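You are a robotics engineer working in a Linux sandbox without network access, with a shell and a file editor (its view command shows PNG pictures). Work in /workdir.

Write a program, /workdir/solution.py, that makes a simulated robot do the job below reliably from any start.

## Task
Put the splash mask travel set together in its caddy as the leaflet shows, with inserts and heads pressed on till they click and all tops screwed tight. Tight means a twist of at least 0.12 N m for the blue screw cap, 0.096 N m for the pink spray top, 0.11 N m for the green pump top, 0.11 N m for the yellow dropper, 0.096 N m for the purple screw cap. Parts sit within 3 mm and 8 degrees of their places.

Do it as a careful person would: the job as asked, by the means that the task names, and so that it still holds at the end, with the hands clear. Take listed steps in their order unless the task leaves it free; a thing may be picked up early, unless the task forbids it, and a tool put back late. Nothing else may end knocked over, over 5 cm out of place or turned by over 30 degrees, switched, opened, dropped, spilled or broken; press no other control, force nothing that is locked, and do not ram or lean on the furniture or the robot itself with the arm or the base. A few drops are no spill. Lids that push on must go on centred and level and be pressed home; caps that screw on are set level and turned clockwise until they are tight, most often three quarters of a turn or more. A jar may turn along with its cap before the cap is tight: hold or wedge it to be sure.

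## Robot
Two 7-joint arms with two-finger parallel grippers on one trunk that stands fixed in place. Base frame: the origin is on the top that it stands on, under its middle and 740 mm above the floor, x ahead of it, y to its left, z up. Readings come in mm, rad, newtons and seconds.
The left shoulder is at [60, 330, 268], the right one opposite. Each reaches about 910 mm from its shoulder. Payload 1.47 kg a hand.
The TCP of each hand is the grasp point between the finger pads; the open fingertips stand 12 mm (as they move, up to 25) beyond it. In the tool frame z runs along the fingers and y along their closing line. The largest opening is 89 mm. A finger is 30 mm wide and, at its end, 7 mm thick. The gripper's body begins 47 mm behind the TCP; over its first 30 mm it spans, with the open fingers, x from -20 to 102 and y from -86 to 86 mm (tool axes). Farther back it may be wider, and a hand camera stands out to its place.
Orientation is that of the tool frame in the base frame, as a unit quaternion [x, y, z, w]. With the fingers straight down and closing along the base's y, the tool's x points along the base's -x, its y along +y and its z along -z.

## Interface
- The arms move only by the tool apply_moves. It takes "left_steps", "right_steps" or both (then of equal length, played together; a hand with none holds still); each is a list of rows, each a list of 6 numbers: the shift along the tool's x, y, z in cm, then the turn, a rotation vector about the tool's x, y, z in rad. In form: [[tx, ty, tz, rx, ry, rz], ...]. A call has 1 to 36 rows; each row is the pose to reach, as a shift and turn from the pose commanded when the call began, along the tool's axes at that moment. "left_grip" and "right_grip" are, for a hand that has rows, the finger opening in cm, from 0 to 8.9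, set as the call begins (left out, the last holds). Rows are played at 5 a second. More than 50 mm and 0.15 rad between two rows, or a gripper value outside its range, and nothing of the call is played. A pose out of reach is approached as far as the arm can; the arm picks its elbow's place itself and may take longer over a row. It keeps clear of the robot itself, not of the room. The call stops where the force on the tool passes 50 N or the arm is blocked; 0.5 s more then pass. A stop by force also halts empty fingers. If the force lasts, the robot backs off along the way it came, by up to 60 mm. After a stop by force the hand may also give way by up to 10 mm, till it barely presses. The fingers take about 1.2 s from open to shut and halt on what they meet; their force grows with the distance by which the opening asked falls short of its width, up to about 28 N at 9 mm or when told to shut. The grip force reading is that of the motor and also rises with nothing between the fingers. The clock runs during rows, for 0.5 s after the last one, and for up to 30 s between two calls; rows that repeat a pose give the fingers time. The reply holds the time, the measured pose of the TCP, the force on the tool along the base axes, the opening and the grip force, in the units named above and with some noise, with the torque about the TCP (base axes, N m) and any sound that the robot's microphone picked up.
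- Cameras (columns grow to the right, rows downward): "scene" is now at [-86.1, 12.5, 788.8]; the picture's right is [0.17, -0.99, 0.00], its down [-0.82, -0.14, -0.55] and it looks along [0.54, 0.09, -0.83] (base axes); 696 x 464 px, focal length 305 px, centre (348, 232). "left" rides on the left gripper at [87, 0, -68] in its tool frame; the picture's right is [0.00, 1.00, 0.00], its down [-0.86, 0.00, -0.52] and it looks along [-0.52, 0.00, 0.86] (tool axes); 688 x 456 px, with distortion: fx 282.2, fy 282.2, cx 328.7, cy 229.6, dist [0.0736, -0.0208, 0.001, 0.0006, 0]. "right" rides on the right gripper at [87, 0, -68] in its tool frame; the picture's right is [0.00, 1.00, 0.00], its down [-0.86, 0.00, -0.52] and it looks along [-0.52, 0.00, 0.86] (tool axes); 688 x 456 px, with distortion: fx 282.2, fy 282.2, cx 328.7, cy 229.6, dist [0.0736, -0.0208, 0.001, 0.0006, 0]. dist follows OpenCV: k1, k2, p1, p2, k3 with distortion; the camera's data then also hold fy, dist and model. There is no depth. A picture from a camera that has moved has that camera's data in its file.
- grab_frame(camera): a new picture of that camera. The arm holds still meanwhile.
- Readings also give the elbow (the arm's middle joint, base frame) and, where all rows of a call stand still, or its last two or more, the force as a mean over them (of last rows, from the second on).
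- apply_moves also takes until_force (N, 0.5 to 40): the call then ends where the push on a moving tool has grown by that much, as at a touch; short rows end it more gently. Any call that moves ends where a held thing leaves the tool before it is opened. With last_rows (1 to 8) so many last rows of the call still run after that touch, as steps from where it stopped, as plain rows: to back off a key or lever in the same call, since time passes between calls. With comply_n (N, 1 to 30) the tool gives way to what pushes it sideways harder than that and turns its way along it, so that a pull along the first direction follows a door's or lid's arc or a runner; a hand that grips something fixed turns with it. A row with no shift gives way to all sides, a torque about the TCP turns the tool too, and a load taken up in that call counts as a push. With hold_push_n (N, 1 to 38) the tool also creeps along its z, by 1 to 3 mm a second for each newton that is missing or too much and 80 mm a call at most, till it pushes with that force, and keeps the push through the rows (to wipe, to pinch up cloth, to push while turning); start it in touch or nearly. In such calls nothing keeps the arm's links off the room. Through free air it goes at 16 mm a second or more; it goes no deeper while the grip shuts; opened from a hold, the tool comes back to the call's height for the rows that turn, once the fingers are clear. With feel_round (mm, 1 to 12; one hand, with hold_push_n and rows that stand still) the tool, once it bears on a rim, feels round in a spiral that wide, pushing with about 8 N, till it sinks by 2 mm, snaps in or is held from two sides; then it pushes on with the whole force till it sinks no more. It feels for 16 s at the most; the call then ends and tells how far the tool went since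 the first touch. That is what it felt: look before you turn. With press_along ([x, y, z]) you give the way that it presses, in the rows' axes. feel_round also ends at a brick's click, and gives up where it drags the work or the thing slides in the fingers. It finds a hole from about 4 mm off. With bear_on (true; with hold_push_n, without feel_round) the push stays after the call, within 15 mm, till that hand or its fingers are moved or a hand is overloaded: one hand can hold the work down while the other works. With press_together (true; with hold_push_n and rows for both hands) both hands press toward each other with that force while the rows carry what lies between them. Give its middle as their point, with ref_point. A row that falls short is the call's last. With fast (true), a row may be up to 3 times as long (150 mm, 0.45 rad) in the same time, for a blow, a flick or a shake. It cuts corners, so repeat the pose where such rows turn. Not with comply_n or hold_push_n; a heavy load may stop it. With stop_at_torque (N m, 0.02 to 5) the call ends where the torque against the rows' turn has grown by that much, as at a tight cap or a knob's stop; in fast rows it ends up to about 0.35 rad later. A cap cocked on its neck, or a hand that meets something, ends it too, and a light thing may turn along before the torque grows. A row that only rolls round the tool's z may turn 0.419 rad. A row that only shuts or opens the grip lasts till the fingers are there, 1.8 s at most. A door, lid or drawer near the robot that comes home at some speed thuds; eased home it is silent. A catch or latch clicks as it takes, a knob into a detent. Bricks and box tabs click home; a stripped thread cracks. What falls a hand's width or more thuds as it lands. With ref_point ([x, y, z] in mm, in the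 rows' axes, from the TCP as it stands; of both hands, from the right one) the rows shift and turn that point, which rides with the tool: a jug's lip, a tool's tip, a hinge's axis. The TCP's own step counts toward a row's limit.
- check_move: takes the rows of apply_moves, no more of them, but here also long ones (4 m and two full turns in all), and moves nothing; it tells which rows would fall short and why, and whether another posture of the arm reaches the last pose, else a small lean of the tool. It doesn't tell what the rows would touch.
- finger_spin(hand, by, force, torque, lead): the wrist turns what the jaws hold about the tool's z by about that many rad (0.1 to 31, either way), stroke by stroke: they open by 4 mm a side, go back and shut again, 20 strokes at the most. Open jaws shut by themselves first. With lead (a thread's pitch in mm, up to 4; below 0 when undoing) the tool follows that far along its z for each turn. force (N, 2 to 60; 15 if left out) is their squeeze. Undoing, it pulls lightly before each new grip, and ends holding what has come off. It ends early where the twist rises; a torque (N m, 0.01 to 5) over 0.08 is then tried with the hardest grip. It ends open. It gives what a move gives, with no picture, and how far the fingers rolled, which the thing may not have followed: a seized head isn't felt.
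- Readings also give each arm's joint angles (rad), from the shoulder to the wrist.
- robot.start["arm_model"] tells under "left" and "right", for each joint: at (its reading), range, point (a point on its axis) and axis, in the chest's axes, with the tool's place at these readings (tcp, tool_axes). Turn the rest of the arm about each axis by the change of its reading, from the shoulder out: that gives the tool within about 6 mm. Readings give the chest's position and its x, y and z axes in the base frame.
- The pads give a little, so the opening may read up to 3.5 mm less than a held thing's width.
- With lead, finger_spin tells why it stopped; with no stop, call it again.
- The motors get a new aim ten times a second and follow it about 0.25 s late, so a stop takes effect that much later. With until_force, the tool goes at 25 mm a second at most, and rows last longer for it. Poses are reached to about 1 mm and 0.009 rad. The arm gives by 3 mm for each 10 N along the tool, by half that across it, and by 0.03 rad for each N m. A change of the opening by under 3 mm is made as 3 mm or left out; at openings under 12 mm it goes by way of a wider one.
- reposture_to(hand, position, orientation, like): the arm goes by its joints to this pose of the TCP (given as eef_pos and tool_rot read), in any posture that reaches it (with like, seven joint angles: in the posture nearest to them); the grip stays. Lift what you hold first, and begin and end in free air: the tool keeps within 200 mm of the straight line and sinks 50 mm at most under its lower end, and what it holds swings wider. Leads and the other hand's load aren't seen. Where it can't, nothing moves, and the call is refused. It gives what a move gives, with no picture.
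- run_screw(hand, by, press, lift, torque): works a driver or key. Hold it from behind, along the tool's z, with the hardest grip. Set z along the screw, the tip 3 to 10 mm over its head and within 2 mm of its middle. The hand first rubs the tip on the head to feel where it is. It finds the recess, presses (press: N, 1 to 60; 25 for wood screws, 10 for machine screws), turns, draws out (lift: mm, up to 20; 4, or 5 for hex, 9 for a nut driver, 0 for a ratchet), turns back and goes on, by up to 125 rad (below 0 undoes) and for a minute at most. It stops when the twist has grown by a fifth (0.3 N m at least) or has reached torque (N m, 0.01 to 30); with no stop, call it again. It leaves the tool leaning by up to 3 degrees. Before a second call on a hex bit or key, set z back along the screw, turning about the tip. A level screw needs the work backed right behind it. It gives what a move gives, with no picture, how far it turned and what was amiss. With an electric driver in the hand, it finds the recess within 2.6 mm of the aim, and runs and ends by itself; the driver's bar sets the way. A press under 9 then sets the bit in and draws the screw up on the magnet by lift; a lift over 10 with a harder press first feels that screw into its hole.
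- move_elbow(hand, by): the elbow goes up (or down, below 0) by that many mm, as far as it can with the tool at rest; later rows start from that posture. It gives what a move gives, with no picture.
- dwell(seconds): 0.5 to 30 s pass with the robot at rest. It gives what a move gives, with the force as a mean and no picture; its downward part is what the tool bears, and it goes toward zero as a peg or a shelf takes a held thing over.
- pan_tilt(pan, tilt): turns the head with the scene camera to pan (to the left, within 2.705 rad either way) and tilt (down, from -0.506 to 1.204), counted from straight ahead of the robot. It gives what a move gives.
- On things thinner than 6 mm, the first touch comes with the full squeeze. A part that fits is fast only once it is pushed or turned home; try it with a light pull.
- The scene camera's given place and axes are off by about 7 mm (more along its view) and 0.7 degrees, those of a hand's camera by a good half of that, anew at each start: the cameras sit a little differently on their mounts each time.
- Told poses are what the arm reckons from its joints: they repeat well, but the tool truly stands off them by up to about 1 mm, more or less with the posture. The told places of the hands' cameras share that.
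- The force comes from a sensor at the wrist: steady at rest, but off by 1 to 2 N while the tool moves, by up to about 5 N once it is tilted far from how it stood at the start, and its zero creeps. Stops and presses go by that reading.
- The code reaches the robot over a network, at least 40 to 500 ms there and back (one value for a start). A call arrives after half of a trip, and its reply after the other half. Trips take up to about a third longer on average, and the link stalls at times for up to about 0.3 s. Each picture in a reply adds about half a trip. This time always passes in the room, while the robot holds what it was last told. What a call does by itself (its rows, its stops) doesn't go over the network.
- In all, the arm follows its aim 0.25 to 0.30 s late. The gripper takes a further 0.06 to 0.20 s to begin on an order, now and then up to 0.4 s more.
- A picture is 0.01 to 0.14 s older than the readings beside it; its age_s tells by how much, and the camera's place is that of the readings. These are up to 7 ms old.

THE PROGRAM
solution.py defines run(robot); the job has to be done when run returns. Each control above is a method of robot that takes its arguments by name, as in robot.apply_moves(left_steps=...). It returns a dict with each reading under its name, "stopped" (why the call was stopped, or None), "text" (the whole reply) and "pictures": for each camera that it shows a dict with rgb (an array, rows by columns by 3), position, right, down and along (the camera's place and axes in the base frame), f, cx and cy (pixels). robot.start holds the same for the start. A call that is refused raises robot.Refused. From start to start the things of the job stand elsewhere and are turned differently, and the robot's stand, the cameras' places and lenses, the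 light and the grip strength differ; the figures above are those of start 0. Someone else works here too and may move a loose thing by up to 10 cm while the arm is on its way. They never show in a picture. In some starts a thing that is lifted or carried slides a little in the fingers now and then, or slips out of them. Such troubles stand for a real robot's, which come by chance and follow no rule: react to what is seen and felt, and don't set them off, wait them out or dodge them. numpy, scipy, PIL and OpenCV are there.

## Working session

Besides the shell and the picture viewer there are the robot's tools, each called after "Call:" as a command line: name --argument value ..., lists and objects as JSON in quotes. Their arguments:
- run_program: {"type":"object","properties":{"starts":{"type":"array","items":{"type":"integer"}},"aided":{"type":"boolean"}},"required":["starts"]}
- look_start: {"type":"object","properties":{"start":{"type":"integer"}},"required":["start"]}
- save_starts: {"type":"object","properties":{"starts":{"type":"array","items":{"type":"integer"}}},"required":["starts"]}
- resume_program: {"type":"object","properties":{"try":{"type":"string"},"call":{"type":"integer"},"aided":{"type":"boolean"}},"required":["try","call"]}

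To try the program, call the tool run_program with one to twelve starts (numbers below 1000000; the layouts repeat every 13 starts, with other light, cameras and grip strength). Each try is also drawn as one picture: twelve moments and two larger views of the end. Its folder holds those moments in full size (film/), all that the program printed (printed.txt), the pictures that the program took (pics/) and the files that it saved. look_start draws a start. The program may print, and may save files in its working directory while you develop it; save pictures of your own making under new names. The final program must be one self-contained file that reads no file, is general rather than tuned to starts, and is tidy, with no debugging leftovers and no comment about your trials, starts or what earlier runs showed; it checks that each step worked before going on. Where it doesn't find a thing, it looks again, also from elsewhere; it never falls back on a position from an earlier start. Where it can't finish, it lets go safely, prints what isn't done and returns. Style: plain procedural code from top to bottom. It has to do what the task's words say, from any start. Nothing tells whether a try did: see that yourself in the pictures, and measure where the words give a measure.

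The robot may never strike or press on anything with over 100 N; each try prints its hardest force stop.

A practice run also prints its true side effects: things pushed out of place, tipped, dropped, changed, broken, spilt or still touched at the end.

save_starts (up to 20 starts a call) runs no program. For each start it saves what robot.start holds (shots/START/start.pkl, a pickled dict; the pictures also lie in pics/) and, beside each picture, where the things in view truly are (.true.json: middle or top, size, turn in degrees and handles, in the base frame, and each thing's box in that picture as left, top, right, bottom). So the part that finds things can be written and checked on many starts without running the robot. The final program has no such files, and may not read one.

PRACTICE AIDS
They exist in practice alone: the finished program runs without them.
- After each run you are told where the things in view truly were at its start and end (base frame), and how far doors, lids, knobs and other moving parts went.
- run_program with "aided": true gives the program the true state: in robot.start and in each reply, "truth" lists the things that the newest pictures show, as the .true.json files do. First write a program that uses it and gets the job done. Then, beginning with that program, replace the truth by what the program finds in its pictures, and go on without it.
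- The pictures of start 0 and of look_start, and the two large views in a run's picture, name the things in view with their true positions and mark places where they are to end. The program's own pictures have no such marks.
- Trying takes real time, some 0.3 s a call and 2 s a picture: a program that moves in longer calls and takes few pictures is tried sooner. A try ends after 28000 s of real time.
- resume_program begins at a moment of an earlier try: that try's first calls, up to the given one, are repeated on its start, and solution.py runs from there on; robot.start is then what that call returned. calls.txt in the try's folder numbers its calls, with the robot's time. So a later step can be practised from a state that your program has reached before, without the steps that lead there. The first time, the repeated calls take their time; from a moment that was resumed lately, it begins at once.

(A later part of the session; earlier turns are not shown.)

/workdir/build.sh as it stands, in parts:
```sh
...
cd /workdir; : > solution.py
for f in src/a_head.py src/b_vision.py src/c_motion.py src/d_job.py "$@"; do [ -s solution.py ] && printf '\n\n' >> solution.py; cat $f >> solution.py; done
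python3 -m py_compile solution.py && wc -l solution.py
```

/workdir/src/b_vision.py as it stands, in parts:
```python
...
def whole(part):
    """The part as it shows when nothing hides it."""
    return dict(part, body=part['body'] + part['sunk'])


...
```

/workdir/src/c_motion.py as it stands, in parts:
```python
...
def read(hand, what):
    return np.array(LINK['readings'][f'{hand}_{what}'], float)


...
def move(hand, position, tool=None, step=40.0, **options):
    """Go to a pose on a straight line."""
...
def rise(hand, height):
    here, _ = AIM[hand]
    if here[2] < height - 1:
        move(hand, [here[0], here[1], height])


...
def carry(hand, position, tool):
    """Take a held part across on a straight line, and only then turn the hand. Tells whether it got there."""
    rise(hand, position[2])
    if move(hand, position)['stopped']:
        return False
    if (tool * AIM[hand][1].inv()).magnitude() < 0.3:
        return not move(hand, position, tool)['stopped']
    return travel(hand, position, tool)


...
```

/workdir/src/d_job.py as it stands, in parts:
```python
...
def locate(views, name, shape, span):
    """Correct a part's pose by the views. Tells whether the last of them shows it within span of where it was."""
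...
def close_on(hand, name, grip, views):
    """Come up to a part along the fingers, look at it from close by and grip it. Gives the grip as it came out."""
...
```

```bash
cd /workdir; cat src/d_job.py
```

```text
# ---------------------------------------------------------------- what is where

CADDY = {}     # per hand: the caddy's (x, y, yaw) as that arm reckons it
WHERE = {}     # per part: its place and attitude as last known
FIXTURES = []  # points on the upper edges of the caddy and the rack
LEAFLET = np.array([(LEAFLET_FOOT - 0.62 * z, y, z) for y in range(-300, 300, 10) for z in range(0, 270, 10)])
# The least scores at which a part counts as seen: beyond doubt, anywhere at all, and where it was before.
SURE, FOUND, STILL_THERE = 0.55, 0.33, 0.24


def survey(reach):
    """Pictures of the whole work area from both hands, that far ahead of the robot."""
    views = []
    for hand in SIDE:
        for y in (110.0, 270.0, 400.0):
            travel(hand, [reach, SIDE[hand] * y, 280.0], down(180))
            views.append(look(hand))
        park(hand)
    return views


def calibrate(hand, caddy, views):
    """Circle the caddy with one hand, to learn its camera's mount and the caddy's exact place."""
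    views = [view for view in views if view['hand'] == hand and steep(view, np.r_[caddy[:2], CADDY_TOP])]
    for height in (180.0, 210.0):
        for yaw, back in ((180, 20), (270, 70), (90, 0), (SIDE[hand] * 10, 45)):
            tool = down(yaw)
            travel(hand, np.r_[caddy[:2], height] - tool.apply([back, 0, 0]), tool)
            views.append(look(hand))
        CADDY[hand], agreement = fit_caddy(views, caddy)
        if agreement > 0.75:
            measure_white(views, CADDY[hand])
            break
    park(hand)
    return agreement > 0.75


def find_everything():
    """Find the caddy and the parts. Tells whether the caddy was found."""
    views = []
    for hand in SIDE:
        set_opening(hand, 89)
        park(hand)
    for reach in (440.0, 540.0, 360.0):
        views += survey(reach)
        caddy, score = find_caddy(views)
        if score > 0.55 and all(calibrate(hand, caddy, views) for hand in SIDE):
            break
    else:
        return False
    caddy = CADDY['left']
    pockets = [complex(*pocket) + rounded_box(POCKET_HALF, POCKET_HALF, 1)[0] for pocket in POCKETS.values()]
    FIXTURES.append(on_caddy(caddy, np.concatenate([rounded_box(*CADDY_HALF, CADDY_CORNER)[0]] + pockets), CADDY_TOP))
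    for view in views:
        view['maps'].clear()
    for name, part in PARTS.items():
        score, place, attitude = search(views, part, caddy)
        if score > FOUND:
            WHERE[name] = place, attitude
            if part['rest'] > MAT_TOP:
                FIXTURES.append(on_caddy([*place[:2], caddy[2]], rounded_box(31, 31, 3)[0], RACK_TOP))
    return True


def nearer_hand(place):
    return 'left' if place[1] > CADDY['left'][1] else 'right'


def surface(part):
    return np.vstack(part['body'] + part['other'] + part['sunk'] + part['marks'])


def obstacles(name=None):
    """Surface points of everything on the mat but that part."""
    return np.vstack([place + attitude.apply(surface(PARTS[other]))
                      for other, (place, attitude) in WHERE.items() if other != name] + FIXTURES)


def tcp_over(part):
    """How far the TCP is above the origin of a part that it holds by the top."""
    return Z * (part['grip'] + fingertip(part['width']))


def safe_height(name=None):
    """A TCP height at which the hand, with that part in it, clears everything."""
    below = tcp_over(PARTS[name])[2] + PARTS[name]['hang'] if name else 25.0
    return obstacles(name)[:, 2].max() + 18 + below


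def tilt_of(attitude):
    return np.degrees(np.arccos(np.clip(attitude.apply(Z)[2], -1, 1)))


def look_round(hand, spot):
    """Views of a spot from four sides."""
    views = []
    for side in (-135, -45, 45, 135):
        tool = down(180 + side - SIDE[hand] * np.degrees(bearing(hand, spot)))
        position = np.r_[spot[:2], max(safe_height(), 165.0)] + tool.apply(40 * X)
        travel(hand, np.maximum(position, [LEAFLET_FOOT + 40, -np.inf, 0]), tool)
        views.append(look(hand))
    return views


def look_again(name, reaches):
    """Search everywhere for a part that has been moved or has fallen. Tells whether it was found."""
    part = PARTS[name]
    known = [place + attitude.apply(piece) for other, (place, attitude) in WHERE.items()
             for piece in PARTS[other]['body'] + PARTS[other]['other']]
    for hand in SIDE:
        park(hand)
        set_opening(hand, 89)
    views = [dict(view, known=known) for reach in reaches for view in survey(reach)]
    spots = list(candidates(views, part, np.arange(MAT_TOP + 6, 125, 8))[:4])
    score, place, attitude = search(views, part, CADDY['left'])
    found = [(min(score, 0.9 * SURE), place, attitude)]  # holds unless a closer look shows something better
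    if score > FOUND:
        spots.insert(0, place + attitude.apply(part['body'][0].mean(0)))
    while spots and found[-1][0] < SURE:
        spot = spots.pop(0)
        hand = nearer_hand(spot)
        park(OTHER[hand])
        found.append(fit_any_way([dict(view, known=known) for view in look_round(hand, spot)], part, spot))
    score, place, attitude = max(found, key=lambda result: result[0])
    if score > FOUND:
        levels = np.r_[part['rest'], part['seat'], part['hang'] + np.array([MAT_TOP, CADDY_TOP, RACK_TOP])]
        level = levels[np.abs(levels - place[2]).argmin()]
        standing = tilt_of(attitude) < 8 and abs(level - place[2]) < 5
        WHERE[name] = (np.r_[place[:2], level], turn(Z * yaw_of(attitude))) if standing else (place, attitude)
    return score > FOUND


# ---------------------------------------------------------------- choosing a grip

# The fingertips' place and the tool's attitude in the part's frame, the width between the fingers, and what
# the grip is good for: to 'fit' the part, to 'pass' it to the other hand, or only to 'move' it to a free spot.
Grip = namedtuple('Grip', 'tips grasp width use')
DETOUR = {'fit': 0, 'pass': 4, 'move': 14}  # how much more room, in mm, makes each use worth its while
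TRIED = []  # the TCP poses at which a grip has failed


def top_grips(part):
    """The grips in which a part can be fitted."""
    return [Grip(Z * part['grip'], down(yaw), part['width'], 'fit')
            for yaw in range(0, 360, {0: 30, 4: 90}.get(part['turns'], 180))]


def low_grips(part):
    """Grips on the lower end of a part, which leave its top free for the other hand."""
    points = surface(part)
    points = points[points[:, 2] < part['hold']]
    middle, grips = np.r_[points[:, :2].mean(0), part['hold']], []
    for roll in range(0, 360, 90 if part['turns'] > 1 else 15):
        for pitch in (68, 90, 112, 180):
            lean = turn(Z * roll) * turn(Y * pitch)
            tips = middle + lean.apply([{90: 15, 180: 0}.get(pitch, 17), 0, -6 * (pitch < 180)])
            grips += [Grip(tips, lean * down(yaw), np.ptp(points @ lean.apply(Y)), 'pass') for yaw in (0, 180)]
    return grips


def plain_grips(part, attitude):
    """Grips from straight above, wherever the part is narrowest as it lies."""
    points, middle = surface(part), part['body'][0].mean(0)
    grasps = [attitude.inv() * down(yaw) for yaw in range(0, 360, 4)]
    widths = np.array([np.ptp(points @ grasp.apply(Y)) for grasp in grasps])
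    steady = (widths < np.minimum(np.roll(widths, 1), np.roll(widths, -1)) + 0.15) & (widths < 74)
    return [Grip(middle + grasp.apply([slide, np.quantile((points - middle) @ grasp.apply(Y), [0, 1]).mean(), 6]),
                 grasp, width, 'move')
            for grasp, width, use in zip(grasps, widths, steady) if use for slide in (0, -10, 10)]


def grip_pose(name, grip, back=0.0):
    """The TCP's pose for a grip on a part, drawn back along the fingers by so much."""
    place, attitude = WHERE[name]
    tool = attitude * grip.grasp
    return place + attitude.apply(grip.tips) - tool.apply(Z) * (fingertip(grip.width) + back), tool


def gripper_boxes(opening):
    """The gripper as boxes that reach backward: how far behind the fingertips, least x, most x, most |y|."""
    gap = opening / 2
    return ((-1, -15, 15, gap + 8), (18, -15, 15, gap + 11), (34, -17, 17, gap + 20), (44, -19, 19, gap + 34),
            (66, -38, 38, 62), (66, 0, 102, 45))


def clearance(points, position, tool, opening):
    """The sideways room round the gripper as it comes along its fingers to that pose; below 0 if it has none."""
    x, y, z = tool.inv().apply(points - position).T
    return min(np.max([back - x, x - front, np.abs(y) - side], 0)[fingertip(opening) - z > behind].min(initial=99.0)
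               for behind, back, front, side in gripper_boxes(opening))


def ease(hand, position, tool):
    """How well a pose from above suits the arm: little turning, and the wrist far from its limits."""
    strain = max(abs(wrist_angle(hand, position, tool)) - 2.3, 0)
    return -abs(yaw_of(tool)) / 200 - abs(wrap(yaw_of(tool) - yaw_of(AIM[hand][1]))) / 500 - 30 * strain


def choose_grip(hand, name):
    """The best grip within reach on a part that is on the table, or None."""
    part, (place, attitude) = PARTS[name], WHERE[name]
    points = np.vstack([obstacles(name), LEAFLET])
    floor = (place + attitude.apply(surface(part)))[:, 2].min()

    def worth(grip):
        position, tool = grip_pose(name, grip)
        room, lean = clearance(points, position, tool, grip.width + 6), 180 - tilt_of(tool)
        corners = position + tool.apply([(x, y * (grip.width / 2 + 10), 25) for x in (-15, 15) for y in (-1, 1)])
        askew = abs(wrap(tilt_of(grip.grasp), 90)) * (grip.use == 'pass')
        failures = sum(np.linalg.norm(position - at) < 6 and (tool * way.inv()).magnitude() < 0.2 for at, way in TRIED)
        return (min(room, 14) + 3 * min(room, 0) + ease(hand, position, tool) - DETOUR[grip.use] - 8 * failures
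                - 2 * max(floor - corners[:, 2].min() - 2, 0) - lean / 10 - max(lean - 35, 0) - askew / 6)

    grips = (top_grips(part) if tilt_of(attitude) < 40 else low_grips(part)) + plain_grips(part, attitude)
    for grip in sorted(grips, key=worth, reverse=True)[:30]:
        position, tool = grip_pose(name, grip)
        if all(posture(hand, spot, tool) is not None for spot in (position, above(position, tool, safe_height()))):
            return grip
    return None


# ---------------------------------------------------------------- picking a part up

MEETING = np.array([430.0, 0.0, 270.0])  # where one hand passes a part to the other
EMPTY = 1.5  # shut fingers that read a smaller opening hold nothing


def holding(hand, width):
    return abs(read(hand, 'opening') - width) < min(3.5, 0.6 * width)


def locate(views, name, shape, span):
    """Correct a part's pose by the views. Tells whether the last of them shows it within span of where it was."""
    place, attitude = WHERE[name]
    standing = tilt_of(attitude) < 0.01
    attitudes = [attitude] + (upright_attitudes(shape) if standing and span > 10 else [])
    score, place, attitude = best_match(views[-1:], shape, place, attitudes, span)
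    if score > STILL_THERE:
        spread = [5, 5, 0, 0, 0, 10 * (shape['turns'] > 0)] if standing else [2, 2, 1, 2, 2, 2]
        WHERE[name] = refine(views, shape, place, attitude, spread)
    return score > STILL_THERE


def close_on(hand, name, grip, views):
    """Come up to a part along the fingers, look at it from close by and grip it. Gives the grip as it came out."""
    part = PARTS[name]
    clear = ((grip.tips - surface(part)) @ grip.grasp.apply(Z)).max() + 3
    opening = grip.width + np.clip(12 + 2 * clearance(obstacles(name), *grip_pose(name, grip), grip.width + 14), 6, 14)
    set_opening(hand, grip.width + 14)
    if advance(hand, grip_pose(name, grip, clear + 5)[0]) > 2:
        return None
    views = views + [look(hand)]
    if tilt_of(WHERE[name][1]) > 0.01:  # the fingers may hide a lying part, so it need not show
        locate(views, name, whole(part), 3)
    elif name == 'spatula':
        locate(views, name, RACK_SLOT, 7.5)
    elif not locate(views, name, part, 1.5):
        return None
    move(hand, *grip_pose(name, grip, clear), opening=opening)
    target, tool = grip_pose(name, grip)
    if advance(hand, target) > (2.5 if grip.use == 'fit' else 7):
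        return None
    unload(hand)
    set_opening(hand, 0)
    if not holding(hand, grip.width):
        set_opening(hand, opening)
        return None
    return grip._replace(tips=grip.tips - grip.grasp.apply(Z) * ((target - pose(hand)[0]) @ tool.apply(Z)))


def pick(hand, name):
    """Look at a part from above, take it and lift it. Gives the grip on it, or None."""
    part, (place, attitude), grip = PARTS[name], WHERE[name], choose_grip(hand, name)
    if not grip:
        return None
    tool = down(yaw_of(grip_pose(name, grip)[1]) + 180)
    position = np.r_[place[:2], safe_height()] - tool.apply(CAMERA_AHEAD * X)
    if not travel(hand, np.maximum(position, [LEAFLET_FOOT - 20, -np.inf, 0]), tool):
        travel(hand, np.r_[place[:2], safe_height()], tool)
    if read(hand, 'opening') < part['width'] + 30:
        set_opening(hand, part['width'] + 36)
    views = [look(hand)]
    if tilt_of(attitude) < 0.01:
        grip = locate(views, name, part, 18) and choose_grip(hand, name)
    if not grip:
        return None
    position, tool = grip_pose(name, grip)
    if not travel(hand, above(position, tool, safe_height()), tool):
        return None
    grip = close_on(hand, name, grip, views)
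    if not grip:
        TRIED.append((position, tool))
    move(hand, above(*AIM[hand], safe_height(name if grip else None)))
    return grip


def choose_take(taker, name, grip):
    """The top grip for a part that the other hand holds out: clear of that hand, and across it where that fits."""
    position, tool = pose(OTHER[taker])
    boxes = [np.mgrid[back:front:9j, -side:side:9j, -behind - 15:25 - behind:3j].reshape(3, -1).T
             for behind, back, front, side in gripper_boxes(grip.width)[2:]]
    points = position + tool.apply(np.vstack(boxes))
    square = abs(wrap(tilt_of(grip.grasp), 90)) < 1

    def worth(take):
        place, attitude = grip_pose(name, take)
        across, angles = abs(attitude.apply(X) @ tool.apply(Y)), posture(taker, place, attitude)
        strain = 9 if angles is None else max(abs(angles[6]) - 2.3, 0)
        room = clearance(points, place, attitude, take.width + 14)
        return min(room, 5) + (2 if square else -2) * across - 10 * strain

    return max(top_grips(PARTS[name]), key=worth)


def hand_over(giver, name, grip):
    """Hold a fallen part out for the other hand to take by its top. Gives the hand that then has it, and its grip."""
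    taker, part, side = OTHER[giver], PARTS[name], SIDE[giver]
    # Both hands lean toward each other by the same angle.
    tools = [turn(-X * side * (180 - tilt_of(grip.grasp)) / 2) * down(side * yaw) for yaw in (-90, 90)]
    tool = min(tools, key=lambda tool: round(side * (tool * grip.grasp.inv()).apply(Z)[1], 2))
    if not (holding(giver, grip.width) and carry(giver, MEETING + Y * side * 20, tool) and holding(giver, grip.width)):
        return giver, grip
    position, tool = pose(giver)
    attitude = tool * grip.grasp.inv()
    WHERE[name] = position + tool.apply(Z) * fingertip(grip.width) - attitude.apply(grip.tips), attitude
    take = choose_take(taker, name, grip)
    position, tool = grip_pose(name, take, surface(part)[:, 2].max() - part['grip'] + 80)
    if not travel(taker, position - tool.apply(40 * X), tool):
        return giver, grip
    views = [look(taker)]
    move(taker, position)
    take = locate(views, name, whole(part), 4.5) and close_on(taker, name, take, views)
    keeper, empty = (taker, giver) if take else (giver, taker)
    set_opening(empty, read(empty, 'opening') + 16)
    back_off(empty, 100)
    park(empty)
    travel(keeper, MEETING, down(180))
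    return keeper, take or grip


def let_go(hand, width):
    unload(hand)
    set_opening(hand, width + 8)
    move(hand, above(*AIM[hand], safe_height()))


def free_spot(hand, name):
    """The place on that hand's side of the mat that is farthest from everything."""
    places = np.arange(-70, 71, 20)[:, None] + 1j * SIDE[hand] * np.arange(140, 301, 20)
    taken = obstacles(name)[:, :2]
    return max(on_caddy(CADDY[hand], places.ravel(), MAT_TOP),
               key=lambda spot: np.linalg.norm(taken - spot[:2], axis=1).min())


def put_down(hand, name, position, tool):
    """Set a held part down gently."""
    carry(hand, above(position, tool, safe_height(name)), tool)
    advance(hand, above(position, tool, MAT_TOP + 25))
    let_go(hand, read(hand, 'opening'))


# ---------------------------------------------------------------- fitting a part

# Sideways steps with which to feel for a mouth, as complex numbers.
NUDGES = [radius * np.exp(2j * np.pi * (step + radius) / count)
          for radius, count in ((1.2, 5), (2.4, 9)) for step in range(count)]
# Per way of fitting: how far above its seat a part first bears, and how much higher still it counts as in.
PROUD, SLACK = {'stand': 0, 'press': 2, 'screw': 4}, {'stand': 16, 'press': 3.3, 'screw': 5}


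def seated(hand, name):
    """A part's place and attitude once it is fitted."""
    part, caddy = PARTS[name], CADDY[hand]
    return on_caddy(caddy, complex(*part['spot']), float(part['seat'])), turn(Z * (caddy[2] + part.get('heading', 0)))


def fitting_tool(hand, name, grip):
    """The hand's attitude for fitting a part: wound up for a screw top, else with room to spare."""
    part, (place, attitude) = PARTS[name], seated(hand, name)
    position = place + tcp_over(part)
    if part['how'] == 'screw':
        return down(180 + np.degrees(2.6 - SIDE[hand] * bearing(hand, position)))
    yaw = yaw_of(attitude) + (yaw_of(grip.grasp) + 180 if part['turns'] else 0)
    tools, points = [down(yaw + spin) for spin in range(0, 360, 360 // (part['turns'] or 4))], obstacles(name)
    return max(tools, key=lambda tool: np.clip(clearance(points, position, tool, part['width'] + 8), 0, 4)
               + ease(hand, position, tool))


def lower(hand, part, target):
    """Bring the held part down until the TCP is at target, feeling round where it is caught on the way.

    Tells whether it got there.
    """
    slack, nudges, middle = SLACK[part['how']], list(NUDGES), target
    move(hand, np.r_[target[:2], part['mouth'] + part['hang'] + slack + 4] + tcp_over(part))
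    left = advance(hand, target - 3 * Z) - 3
    while left > slack and nudges and holding(hand, part['width']):
        nudge = nudges.pop(0)
        target = middle + [nudge.real, nudge.imag, 0]
        rise(hand, target[2] + left + 2.5)
        move(hand, target + Z * (left + 2.5))
        before, left = left, advance(hand, target - 3 * Z) - 3
        if left < before - 4:
            nudges, middle = list(NUDGES), target
    return left <= slack and holding(hand, part['width'])


def press_home(hand, name):
    """Press the held part on till it clicks; with the shut fingertips, if it needs more than the grip passes on."""
    press(hand, 15)
    if not LINK['clicked']:
        part, (place, attitude) = PARTS[name], seated(hand, name)
        top = place + attitude.apply(np.r_[part['body'][0][:, :2].mean(0), surface(part)[:, 2].max()])
        set_opening(hand, part['width'] + 8)
        rise(hand, top[2] + 35)
        set_opening(hand, 0)
        move(hand, top + 35 * Z)
        advance(hand, top + fingertip(0) * Z)
        for push in (22, 29, 36):
            if not LINK['clicked']:
                press(hand, push)
        back_off(hand, 5)
    return LINK['clicked']


def screw_tight(hand, part):
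    """Turn the top clockwise, stroke by stroke, until it holds well over the twist asked for."""
    turned, stroke, near, preload = 0.0, 0.0, 0, 1.5
    idle, (axis, tool) = read(hand, 'torque')[2], AIM[hand]
    while turned < 17 and holding(hand, part['width']):
        if stroke > 5.1:
            height = pose(hand)[0][2]
            move(hand, np.r_[AIM[hand][0][:2], height])
            set_opening(hand, part['width'] + 8)
            play(hand, [[0, 0, 0, 0, 0, -stroke * (i + 1) / 14] for i in range(14)])
            move(hand, np.r_[axis[:2], height], tool)
            set_opening(hand, 0)
            stroke = 0.0
        before = pose(hand)[1]
        if near:
            reply = play(hand, [[0, 0, 0.002, 0, 0, 0.05]] * 2)
        else:
            count = int(min(13, np.ceil((5.2 - stroke) / 0.2), max(1, (8.7 - turned) // 0.2) if turned < 8.5 else 13))
            angles = np.arange(1, count + 1) * (0.2 if turned < 8.5 else 0.1)
            rows = [[0, 0, (preload + angle * 2.7 / 6.28) / 10, 0, 0, angle] for angle in angles]
            reply, preload = play(hand, rows, stop_at_torque=0.08), 0.0
        done = (before.inv() * pose(hand)[1]).as_rotvec()[2]
        turned, stroke = turned + done, stroke + done
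        twist = read(hand, 'torque')[2] - idle
        if near and twist > 1.45 * part['tight']:
            if turned < 5:  # tight too soon, so it sits askew: undo it
                play(hand, [[0, 0, -0.2 * share, 0, 0, -stroke * share] for share in np.arange(1, 27) / 26])
            return turned >= 5
        near = 5 if reply['stopped'] and not near else (near if twist > 0.05 else max(near - 1, 0))
    return False


def fit_part(hand, name, grip):
    """Carry the held part to its place, fit it and let go. Tells whether it is fitted; if not, the hand stays shut."""
    part = PARTS[name]
    goal, width = seated(hand, name)[0], part['width']
    over_goal = np.r_[goal[:2], safe_height(name)], fitting_tool(hand, name, grip)
    if not (holding(hand, width) and carry(hand, *over_goal) and holding(hand, width)):
        return False
    LINK['clicked'] = False
    target = goal + tcp_over(part) + Z * (6 if name == 'pink hood' else PROUD[part['how']])
    placed = lower(hand, part, target)
    if part['how'] != 'stand' and read(hand, 'opening') < EMPTY:  # it slipped out right over its place
        let_go(hand, width + 6)
        placed = advance(hand, target) < 2.5
        set_opening(hand, 0)
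    fitted = placed and holding(hand, width)
    if fitted and part['how'] != 'stand':
        fitted = press_home(hand, name) if part['how'] == 'press' else screw_tight(hand, part)
    if fitted:
        WHERE[name] = seated(hand, name)
        let_go(hand, width)
    else:
        rise(hand, safe_height(name))
    return fitted


def stands_there(hand, name):
    """Whether a picture shows the part where it was let go."""
    place, attitude = WHERE[name]
    return best_match([look(hand)], PARTS[name], place, [attitude], 6)[0] > STILL_THERE


def do_part(name):
    """Put one part in its place, finding it anew whenever a step fails. Tells whether it is there."""
    part = PARTS[name]
    for _ in range(8):
        if not (name in WHERE or look_again(name, (380, 520)) or look_again(name, (320, 450, 570))):
            return False
        place, attitude = WHERE[name]
        hand = nearer_hand(place)
        if part['how'] == 'stand' and tilt_of(attitude) < 8 and np.linalg.norm(place - seated(hand, name)[0]) < 5:
            return True
        park(OTHER[hand])
        grip = pick(hand, name)
        if grip:
            came_from = grip_pose(name, grip) if grip.use == 'fit' else None
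            if grip.use == 'pass':
                hand, grip = hand_over(hand, name, grip)
            if grip.use == 'fit' and fit_part(hand, name, grip):
                if part['how'] != 'stand' or stands_there(hand, name):
                    return True
            elif read(hand, 'opening') > EMPTY:
                put_down(hand, name, *(came_from or (free_spot(hand, name), down(180))))
        del WHERE[name]
    return False


def run(robot):
    LINK.update(robot=robot, readings=robot.start, clicked=False)
    AIM.update({hand: pose(hand) for hand in SIDE})
    to_do = list(PARTS)
    if find_everything():
        while to_do and do_part(to_do[0]):
            to_do.pop(0)
    for hand in SIDE:
        park(hand)
    print('Not done: ' + ', '.join(to_do) if to_do else 'The travel set is put together.')
```

```bash
cd /workdir; cat src/z_dev.py; cat dev/x_inject.py; cat dev/ev.py
```

```text
# ================================================================ development only
import time as _time, traceback as _tb, warnings as _w; _w.filterwarnings('ignore', message='Gimbal')
np.set_printoptions(precision=2, suppress=True, linewidth=200)
_L = open('log.txt', 'w'); _S = dict(n=0, T={}, held=None, off=None, hand=None, ev=[])
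_NAMES = {'green bottle':'green travel bottle','pink bottle':'pink travel bottle','blue bottle':'blue travel bottle','purple bottle':'purple travel bottle','yellow bottle':'yellow travel bottle',
 'yellow wiper':'yellow dropper wiper','blue reducer':'blue flow reducer','pink hood':'pink spray hood','spatula':'cream spatula','funnel':'small funnel'}
def _log(*a): print(*a, file=_L, flush=True)
def _ev(*a): _log('EV', *a)
def _see(r):
    last = LINK['readings']
    for t in r.get('truth', []):
        n = t['name']; c = np.array(t['centre']); o = _S['T'].get(n)
        if n == _S['held']:
            h = _S['hand']; R = Rotation.from_quat(last[h+'_tool_rot']); off = R.inv().apply(c-np.array(last[h+'_eef_pos']))
            if _S['off'] is None: _log('   held', n, off, 'tilt', t['tilt'], 'yaw', t['yaw'])
            if _S['off'] is not None and (np.linalg.norm((off-_S['off'][0])*[.6,.6,1]) > 3.2 or abs(t['tilt']-_S['off'][1]) > 5):
                _ev('SLID', _S['n'], last['time'], n, _S['off'], '->', off, 'tilt', t['tilt'], 'at', c, 'op', last[h+'_opening']); _S['off'] = None
            if _S['off'] is None: _S['off'] = (off, t['tilt'])
        elif o is not None and (np.linalg.norm(c-o['centre']) > 4.5 or abs(t['tilt']-o['tilt']) > 3):
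            _ev('MOVED', _S['n'], last['time'], n, o['centre'], '->', c, 'yaw', t['yaw'], 'tilt', t['tilt'], 'L', last['left_eef_pos'], 'R', last['right_eef_pos'])
        _S['T'][n] = t
_call = call
def call(control, **a):
    try: r = _call(control, **a)
    except Exception as e: _ev('REFUSED', control, a, e); raise
    _S['n'] += 1
    if 'left_eef_pos' in r:
        h = a.get('hand') or ('left' if 'left_steps' in a else 'right')
        opt = {k: v for k, v in a.items() if k not in ('left_steps', 'right_steps', 'hand', 'like', 'orientation', 'position')}
        ex = [l[-75:] for l in r['text'].split('\n') if not l.startswith(('time','left_','right_','chest','head','truth')) and 'joints allow' not in l and 'stops so far' not in l]
        R = Rotation.from_quat(r[h+'_tool_rot'])
        _log(_S['n'], r['time'], control[:4], h[0], r[h+'_eef_pos'], 'yaw%.1f' % (yaw_of(R)-180), 'F', r[h+'_force'], 'Tz', r[h+'_torque'][2], 'op', r[h+'_opening'], 'j1 %.2f' % r[h+'_joint angles'][0], 'ex %.0f' % r[h+'_elbow'][0], opt or '', ex or '')
        if control == 'reposture_to': _log('      J', h, r[h+'_joint angles'])
        if a.get(h+'_grip') == 0 and _S.get('cur'): _S.update(held=_NAMES.get(_S['cur'], _S['cur']), hand=h)
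    else: _log(_S['n'], 'PIC', a)
    _see(r)
    if 'left_eef_pos' in r and (a.get(h+'_grip', 0) > 0 or 'left the tool' in r['text']): _S.update(held=None, off=None)
    return r
def _wrap(fn, show):
    f = globals()[fn]
    def g(*a, **k):
        t = _time.process_time(); r = f(*a, **k); _log('  >', fn, show(a, r), 'cpu%.1f' % (_time.process_time()-t)); return r
    globals()[fn] = g
def _tr(): 
    t = _S['T'].get(_NAMES.get(_S.get('cur'), _S.get('cur'))); return (t['centre'], t['yaw'], t['tilt']) if t else ''
_rv = lambda R: None if R is None else R.as_rotvec(degrees=True)
_wrap('find_caddy', lambda a, r: r)
_wrap('fit_caddy', lambda a, r: (r, MOUNT[a[0][0]['hand']]))
_wrap('search', lambda a, r: (a[1]['colour'], a[1]['width'], round(r[0], 2), r[1], _rv(r[2])))
_wrap('locate', lambda a, r: (r, _mid(a[1], *WHERE[a[1]]), _rv(WHERE[a[1]][1]), 'true', _tr()))
_g = lambda g: g and (g[0], g[1].as_euler('ZYZ', degrees=True).round(), round(g[2], 1), g[3])
_wrap('choose_grip', lambda a, r: r and (_g(r), 'lean %.0f' % (180-tilt_of(grip_pose(a[1], r)[1])), 'room %.1f' % clearance(np.vstack([obstacles(a[1]), LEAFLET]), *grip_pose(a[1], r), r[2]+6)))
_wrap('choose_take', lambda a, r: _g(r))
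_wrap('close_on', lambda a, r: _g(r))
_wrap('hand_over', lambda a, r: (r[0], r[1].use == 'fit'))
_wrap('put_down', lambda a, r: '')
_tv = travel
def travel(*a):
    r = _tv(*a)
    if not r: _ev('NOTRAVEL', a[0], a[1], _rv(a[2]))
    return r
_wrap('look_again', lambda a, r: (r, WHERE.get(a[0]) and (WHERE[a[0]][0], round(tilt_of(WHERE[a[0]][1])))))
_wrap('candidates', lambda a, r: r[:4].tolist() if len(a[2]) > 1 else '')
def _mid(n, pl, at):
    P = surface(PARTS[n]); return pl + at.apply((P.min(0)+P.max(0))/2)
_wrap('fit_any_way', lambda a, r: (round(r[0], 2), _mid(_S['cur'], r[1], r[2]), 'tilt %.0f' % tilt_of(r[2]), 'axis', r[2].apply(Z), 'true', _tr()))
_wrap('lower', lambda a, r: r)
_wrap('advance', lambda a, r: round(r, 1))
_wrap('pick', lambda a, r: (a[1], r is not None))
_wrap('fit_part', lambda a, r: (a[1], r))
_pl = play
def play(hand, *a, **k):
    r = _pl(hand, *a, **k); e = pose(hand)[0]-AIM[hand][0]
    if np.abs(e).max() > 0.9: _log('      off aim', e)
    return r
_bm = best_match
def best_match(views, *a):
    r = _bm(views, *a)
    if len(views) == 1: _log('  > match', round(r[0], 2), r[1], _rv(r[2]))
    return r
_dp = do_part
def do_part(name):
    _S['cur'] = name; _log('=====', name); return _dp(name)
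_run = run
def run(robot):
    LINK['readings'] = robot.start; _see(robot.start)
    try: _run(robot)
    except Exception: _log(_tb.format_exc()); print(_tb.format_exc()[-600:])
# development only: lets go of parts in mid carry, or sets them down elsewhere, to exercise the recovery
_R = dict(done=set(), miss={}); _P = dict(bottle=0.2, other=0.3)
def _rng():
    if 'rng' not in _R: _R['rng'] = np.random.default_rng(int(abs(CADDY['left'][0])*1e5) % 100000)
    return _R['rng']
_carry = carry
def carry(hand, position, tool):
    name, rng = _S['cur'], _rng()
    if name in _R['done']: return _carry(hand, position, tool)
    _R['done'].add(name)
    if rng.random() > _P['bottle' if 'bottle' in name else 'other']: return _carry(hand, position, tool)
    rise(hand, position[2]); a = AIM[hand][0].copy(); b = np.array(position); n = np.linalg.norm(b-a); d = (b-a)/n
    s = rng.uniform(0, n-60); move(hand, a+d*s)
    move(hand, a+d*min(s+rng.choice([20, 80]), n), opening=PARTS[name]['width']+12)
    call('dwell', seconds=1.5); _pl(hand, [STILL], 0); _S.update(held=None, off=None)
    _log('EV DROP', name, 'at', (a+d*s).round()); return True
def _shift(name):
    rng = _rng(); hand = nearer_hand(WHERE[name][0]); park(OTHER[hand]); _S['cur'] = name; _R['done'].add(name)
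    if 'head' in name: DETOUR['move'] = -50
    grip = pick(hand, name); DETOUR['move'] = 14
    if not grip: return
    old = WHERE[name]; O = np.vstack([obstacles(name), LEAFLET]); best = None
    for _ in range(400):
        v = rng.uniform(45, 100)*np.exp(2j*np.pi*rng.random()); pl = old[0]+[v.real, v.imag, 0]
        WHERE[name] = pl, turn(Z*rng.uniform(-25, 25))*old[1]
        P = pl+WHERE[name][1].apply(surface(PARTS[name])); gap = np.linalg.norm(P[:, None, :2]-O[O[:, 2] < 120][:, :2], axis=2).min()
        inside = over_caddy(CADDY[hand], pl) or (305 < pl[0] < 440 and 145 < pl[1]-CADDY[hand][1] < 378)
        if 315 < pl[0] < 570 and abs(pl[1]-CADDY[hand][1]) < 365 and not inside and gap > 8 and clearance(O, *grip_pose(name, grip), grip.width+8) > 1.5:
            if best is None or (gap < best[0] and rng.random() < .02): best = gap, WHERE[name]
    WHERE[name] = best[1] if best else old
    put_down(hand, name, *grip_pose(name, grip)); _log('EV DROP shift', name, WHERE[name][0], 'gap', best and best[0]); WHERE[name] = old
_dp2 = do_part; _BAD = []
def do_part(name):
    c = {'white pump head': 'green'}.get(name, PARTS[name]['colour'])
    if any(PARTS[b]['colour'] == c and ('bottle' in b or PARTS[name]['how'] == 'press') for b in _BAD):
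        _BAD.append(name); return True
    if PARTS[name]['rest'] == MAT_TOP and name in WHERE and _rng().random() < (.7 if 'head' in name else .25): _shift(name); _log('=====', name)
    ok = _dp2(name)
    t = _S['T'].get(_NAMES.get(name, name)); _log('EV RESULT', name, ok, t and (t['centre'], t['tilt']))
    if not ok: _BAD.append(name); print('failed', name)
    return True
import sys,re,glob
for d in sorted(glob.glob(f'/workdir/runs/{sys.argv[1]}_start*')):
    L=open(d+'/log.txt').read().split('\n'); print('##',d.split('/')[-1], 'minj1',min(float(m[1]) for l in L if (m:=re.search(r'j1 (\S+)',l))))
    cur=None; n={}; last=''
    for i,l in enumerate(L):
        if l.startswith('====='): cur=l[6:]
        if '> advance' in l: n[cur]=n.get(cur,0)+1
        if re.match(r'\d+ [\d.]+ ',l): last=l
        if l.startswith('EV'):
            if 'SLID' in l and 'hold_push' in last: continue
            print('  ',cur,'|',re.sub(r'array|\s+(?=\s)|\.0\b','',l)[3:150])
        elif re.search(r'leant|left the tool|blocked|thud|crack|Traceback|lower False|, None\)|False\)',l) and 'search' not in l: print('  ',cur,'|',l[:50],l[50:][-110:])
    print('   descends',{k:v for k,v in n.items() if v!=3})
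```

```bash
cd /workdir; grep -n "leant" runs/021_start*/log.txt | cut -c1-260; f=$(grep -l "leant" runs/021_start*/log.txt | head -1); n=$(grep -n "leant" $f | head -1 | cut -d: -f1); sed -n "$((n-22)),$((n+8))p" $f | cut -c1-200
```

```text
runs/021_start54/log.txt:1243:674 1279.3 appl l [579.0, 78.1, 272.1] yaw-125.2 F [-0.6, 0.7, -0.7] Tz -0.01 op 12.8 j1 0.63 ex 290  ['the left upper arm leant on something, up to 20 N']
runs/021_start54/log.txt:1245:675 1281.2 appl l [430.2, 20.7, 269.2] yaw-125.3 F [-0.2, 1.3, -0.8] Tz 0.03 op 12.8 j1 1.12 ex 152  ['the left upper arm leant on something, up to 21 N']
663 1259.4 repo l [494.4, 69.1, 166.8] yaw-124.9 F [-0.3, 1.1, -0.6] Tz -0.01 op 88.4 j1 0.85 ex 142  
      J left [0.852, 0.195, -0.325, 1.995, 0.068, 0.962, 1.456]
664 PIC {'camera': 'left'}
665 1261.8 repo l [575.4, 101.9, 166.8] yaw-125.0 F [-0.5, 1.2, -0.9] Tz 0.02 op 88.4 j1 0.78 ex 237  
      J left [0.778, 0.698, -0.518, 1.283, 0.244, 1.541, 1.23]
666 1263.9 appl l [575.2, 101.7, 166.8] yaw-125.0 F [-0.7, 1.3, -0.9] Tz 0.02 op 26.8 j1 0.78 ex 237 {'left_grip': np.float64(2.637345064815869)} 
667 1269.4 appl l [545.9, 120.1, 58.5] yaw-125.0 F [-0.4, 1.0, -0.7] Tz 0.02 op 26.8 j1 0.81 ex 231 {'until_force': 8} 
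  > advance 0.2 cpu0.0
668 PIC {'camera': 'left'}
  > match 0.62 [544.76 140.85  18.08] [-41.61  84.15  44.81]
  > locate (np.True_, array([546.82, 143.12,  20.13]), array([-35.65,  80.65,  49.6 ]), 'true', ([547.0, 144.0, 17.0], -35.0, 90)) cpu0.1
669 1271.4 appl l [545.5, 117.5, 53.2] yaw-125.1 F [-0.6, 1.4, -0.3] Tz 0.01 op 26.8 j1 0.86 ex 234 {'left_grip': np.float64(2.637345064815869)} 
670 1273.1 appl l [542.8, 119.4, 41.2] yaw-125.1 F [1.2, -0.6, 5.8] Tz 0.02 op 26.8 j1 0.86 ex 234 {'until_force': 8} 
      off aim [ 2.35 -2.42  5.32]
  > advance 6.2 cpu0.0
671 1274.2 appl l [542.1, 120.1, 41.8] yaw-125.1 F [0.3, -0.3, 3.6] Tz 0.01 op 26.8 j1 0.86 ex 233  
      off aim [ 0.91 -0.89  3.25]
672 1275.9 appl l [540.9, 121.4, 38.8] yaw-125.2 F [-0.9, 1.0, -0.7] Tz -0.01 op 12.8 j1 0.86 ex 235 {'left_grip': 0.0} 
   held purple ball insert [21.09 -0.73 24.87] tilt 88 yaw -30.0
  > close_on (array([  2.96,   0.79, -16.5 ]), array([  15.,   90., -180.]), np.float64(12.4), 'pass') cpu0.1
673 1277.6 appl l [579.2, 78.1, 176.2] yaw-125.2 F [-0.7, 1.3, -1.3] Tz 0.01 op 12.8 j1 0.77 ex 256  
  > pick ('purple ball insert', True) cpu0.3
674 1279.3 appl l [579.0, 78.1, 272.1] yaw-125.2 F [-0.6, 0.7, -0.7] Tz -0.01 op 12.8 j1 0.63 ex 290  ['the left upper arm leant on something, up to 20 N']
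      off aim [-0.35 -0.01  2.1 ]
675 1281.2 appl l [430.2, 20.7, 269.2] yaw-125.3 F [-0.2, 1.3, -0.8] Tz 0.03 op 12.8 j1 1.12 ex 152  ['the left upper arm leant on something, up to 21 N']
676 1286.1 repo l [430.1, 20.2, 269.9] yaw-269.8 F [0.3, 0.8, -1.1] Tz -0.05 op 12.8 j1 1.07 ex 72  
      J left [1.073, -0.239, -0.576, 2.335, 0.836, 0.78, -1.628]
EV SLID 676 1286.1 purple ball insert (array([21.09, -0.73, 24.87]), 88) -> [18.53 -0.8  24.16] tilt 50 at [431. -10. 266.] op 12.8
  > choose_take (array([0. , 0. , 1.5]), array([-150.,  180.,    0.]), 18, 'fit') cpu0.3
677 1289.8 repo r [420.3, -63.4, 377.6] yaw-249.2 F [-0.6, 1.6, -0.5] Tz -0.08 op 88.9 j1 1.05 ex 41  
      J right [1.047, -0.454, -0.592, 2.21, 0.531, 1.002, 1.545]
```

```bash
cd /workdir; rm -rf /tmp/src_021; cp -r src /tmp/src_021
python3 - <<'E'
import re
p='src/c_motion.py'; s=open(p).read()
s=s.replace("""    rise(hand, position[2])
    if move(hand, position)['stopped']:
        return False
    if (tool""","""    if move(hand, position)['stopped']:
        return False
    if (tool""")
open(p,'w').write(s)
p='src/d_job.py'; s=open(p).read()
s=s.replace("""    take = locate(views, name, whole(part), 4.5) and close_on(taker, name, take, views)
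""","""    locate(views, name, whole(part), 4.5)
    take = close_on(taker, name, take, views)
""")
open(p,'w').write(s)
E
diff -r src /tmp/src_021; grep -n "carry(" src/[a-d]*.py; ./build.sh src/z_dev.py
```

```text
diff -r src/c_motion.py /tmp/src_021/c_motion.py
162a163
>     rise(hand, position[2])
diff -r src/d_job.py /tmp/src_021/d_job.py
332,333c332
<     locate(views, name, whole(part), 4.5)
<     take = close_on(taker, name, take, views)
---
>     take = locate(views, name, whole(part), 4.5) and close_on(taker, name, take, views)
src/c_motion.py:161:def carry(hand, position, tool):
src/d_job.py:321:    if not (holding(giver, grip.width) and carry(giver, MEETING + Y * side * 20, tool) and holding(giver, grip.width)):
src/d_job.py:358:    carry(hand, above(position, tool, safe_height(name)), tool)
src/d_job.py:464:    if not (holding(hand, width) and carry(hand, *over_goal) and holding(hand, width)):
1324 solution.py
```

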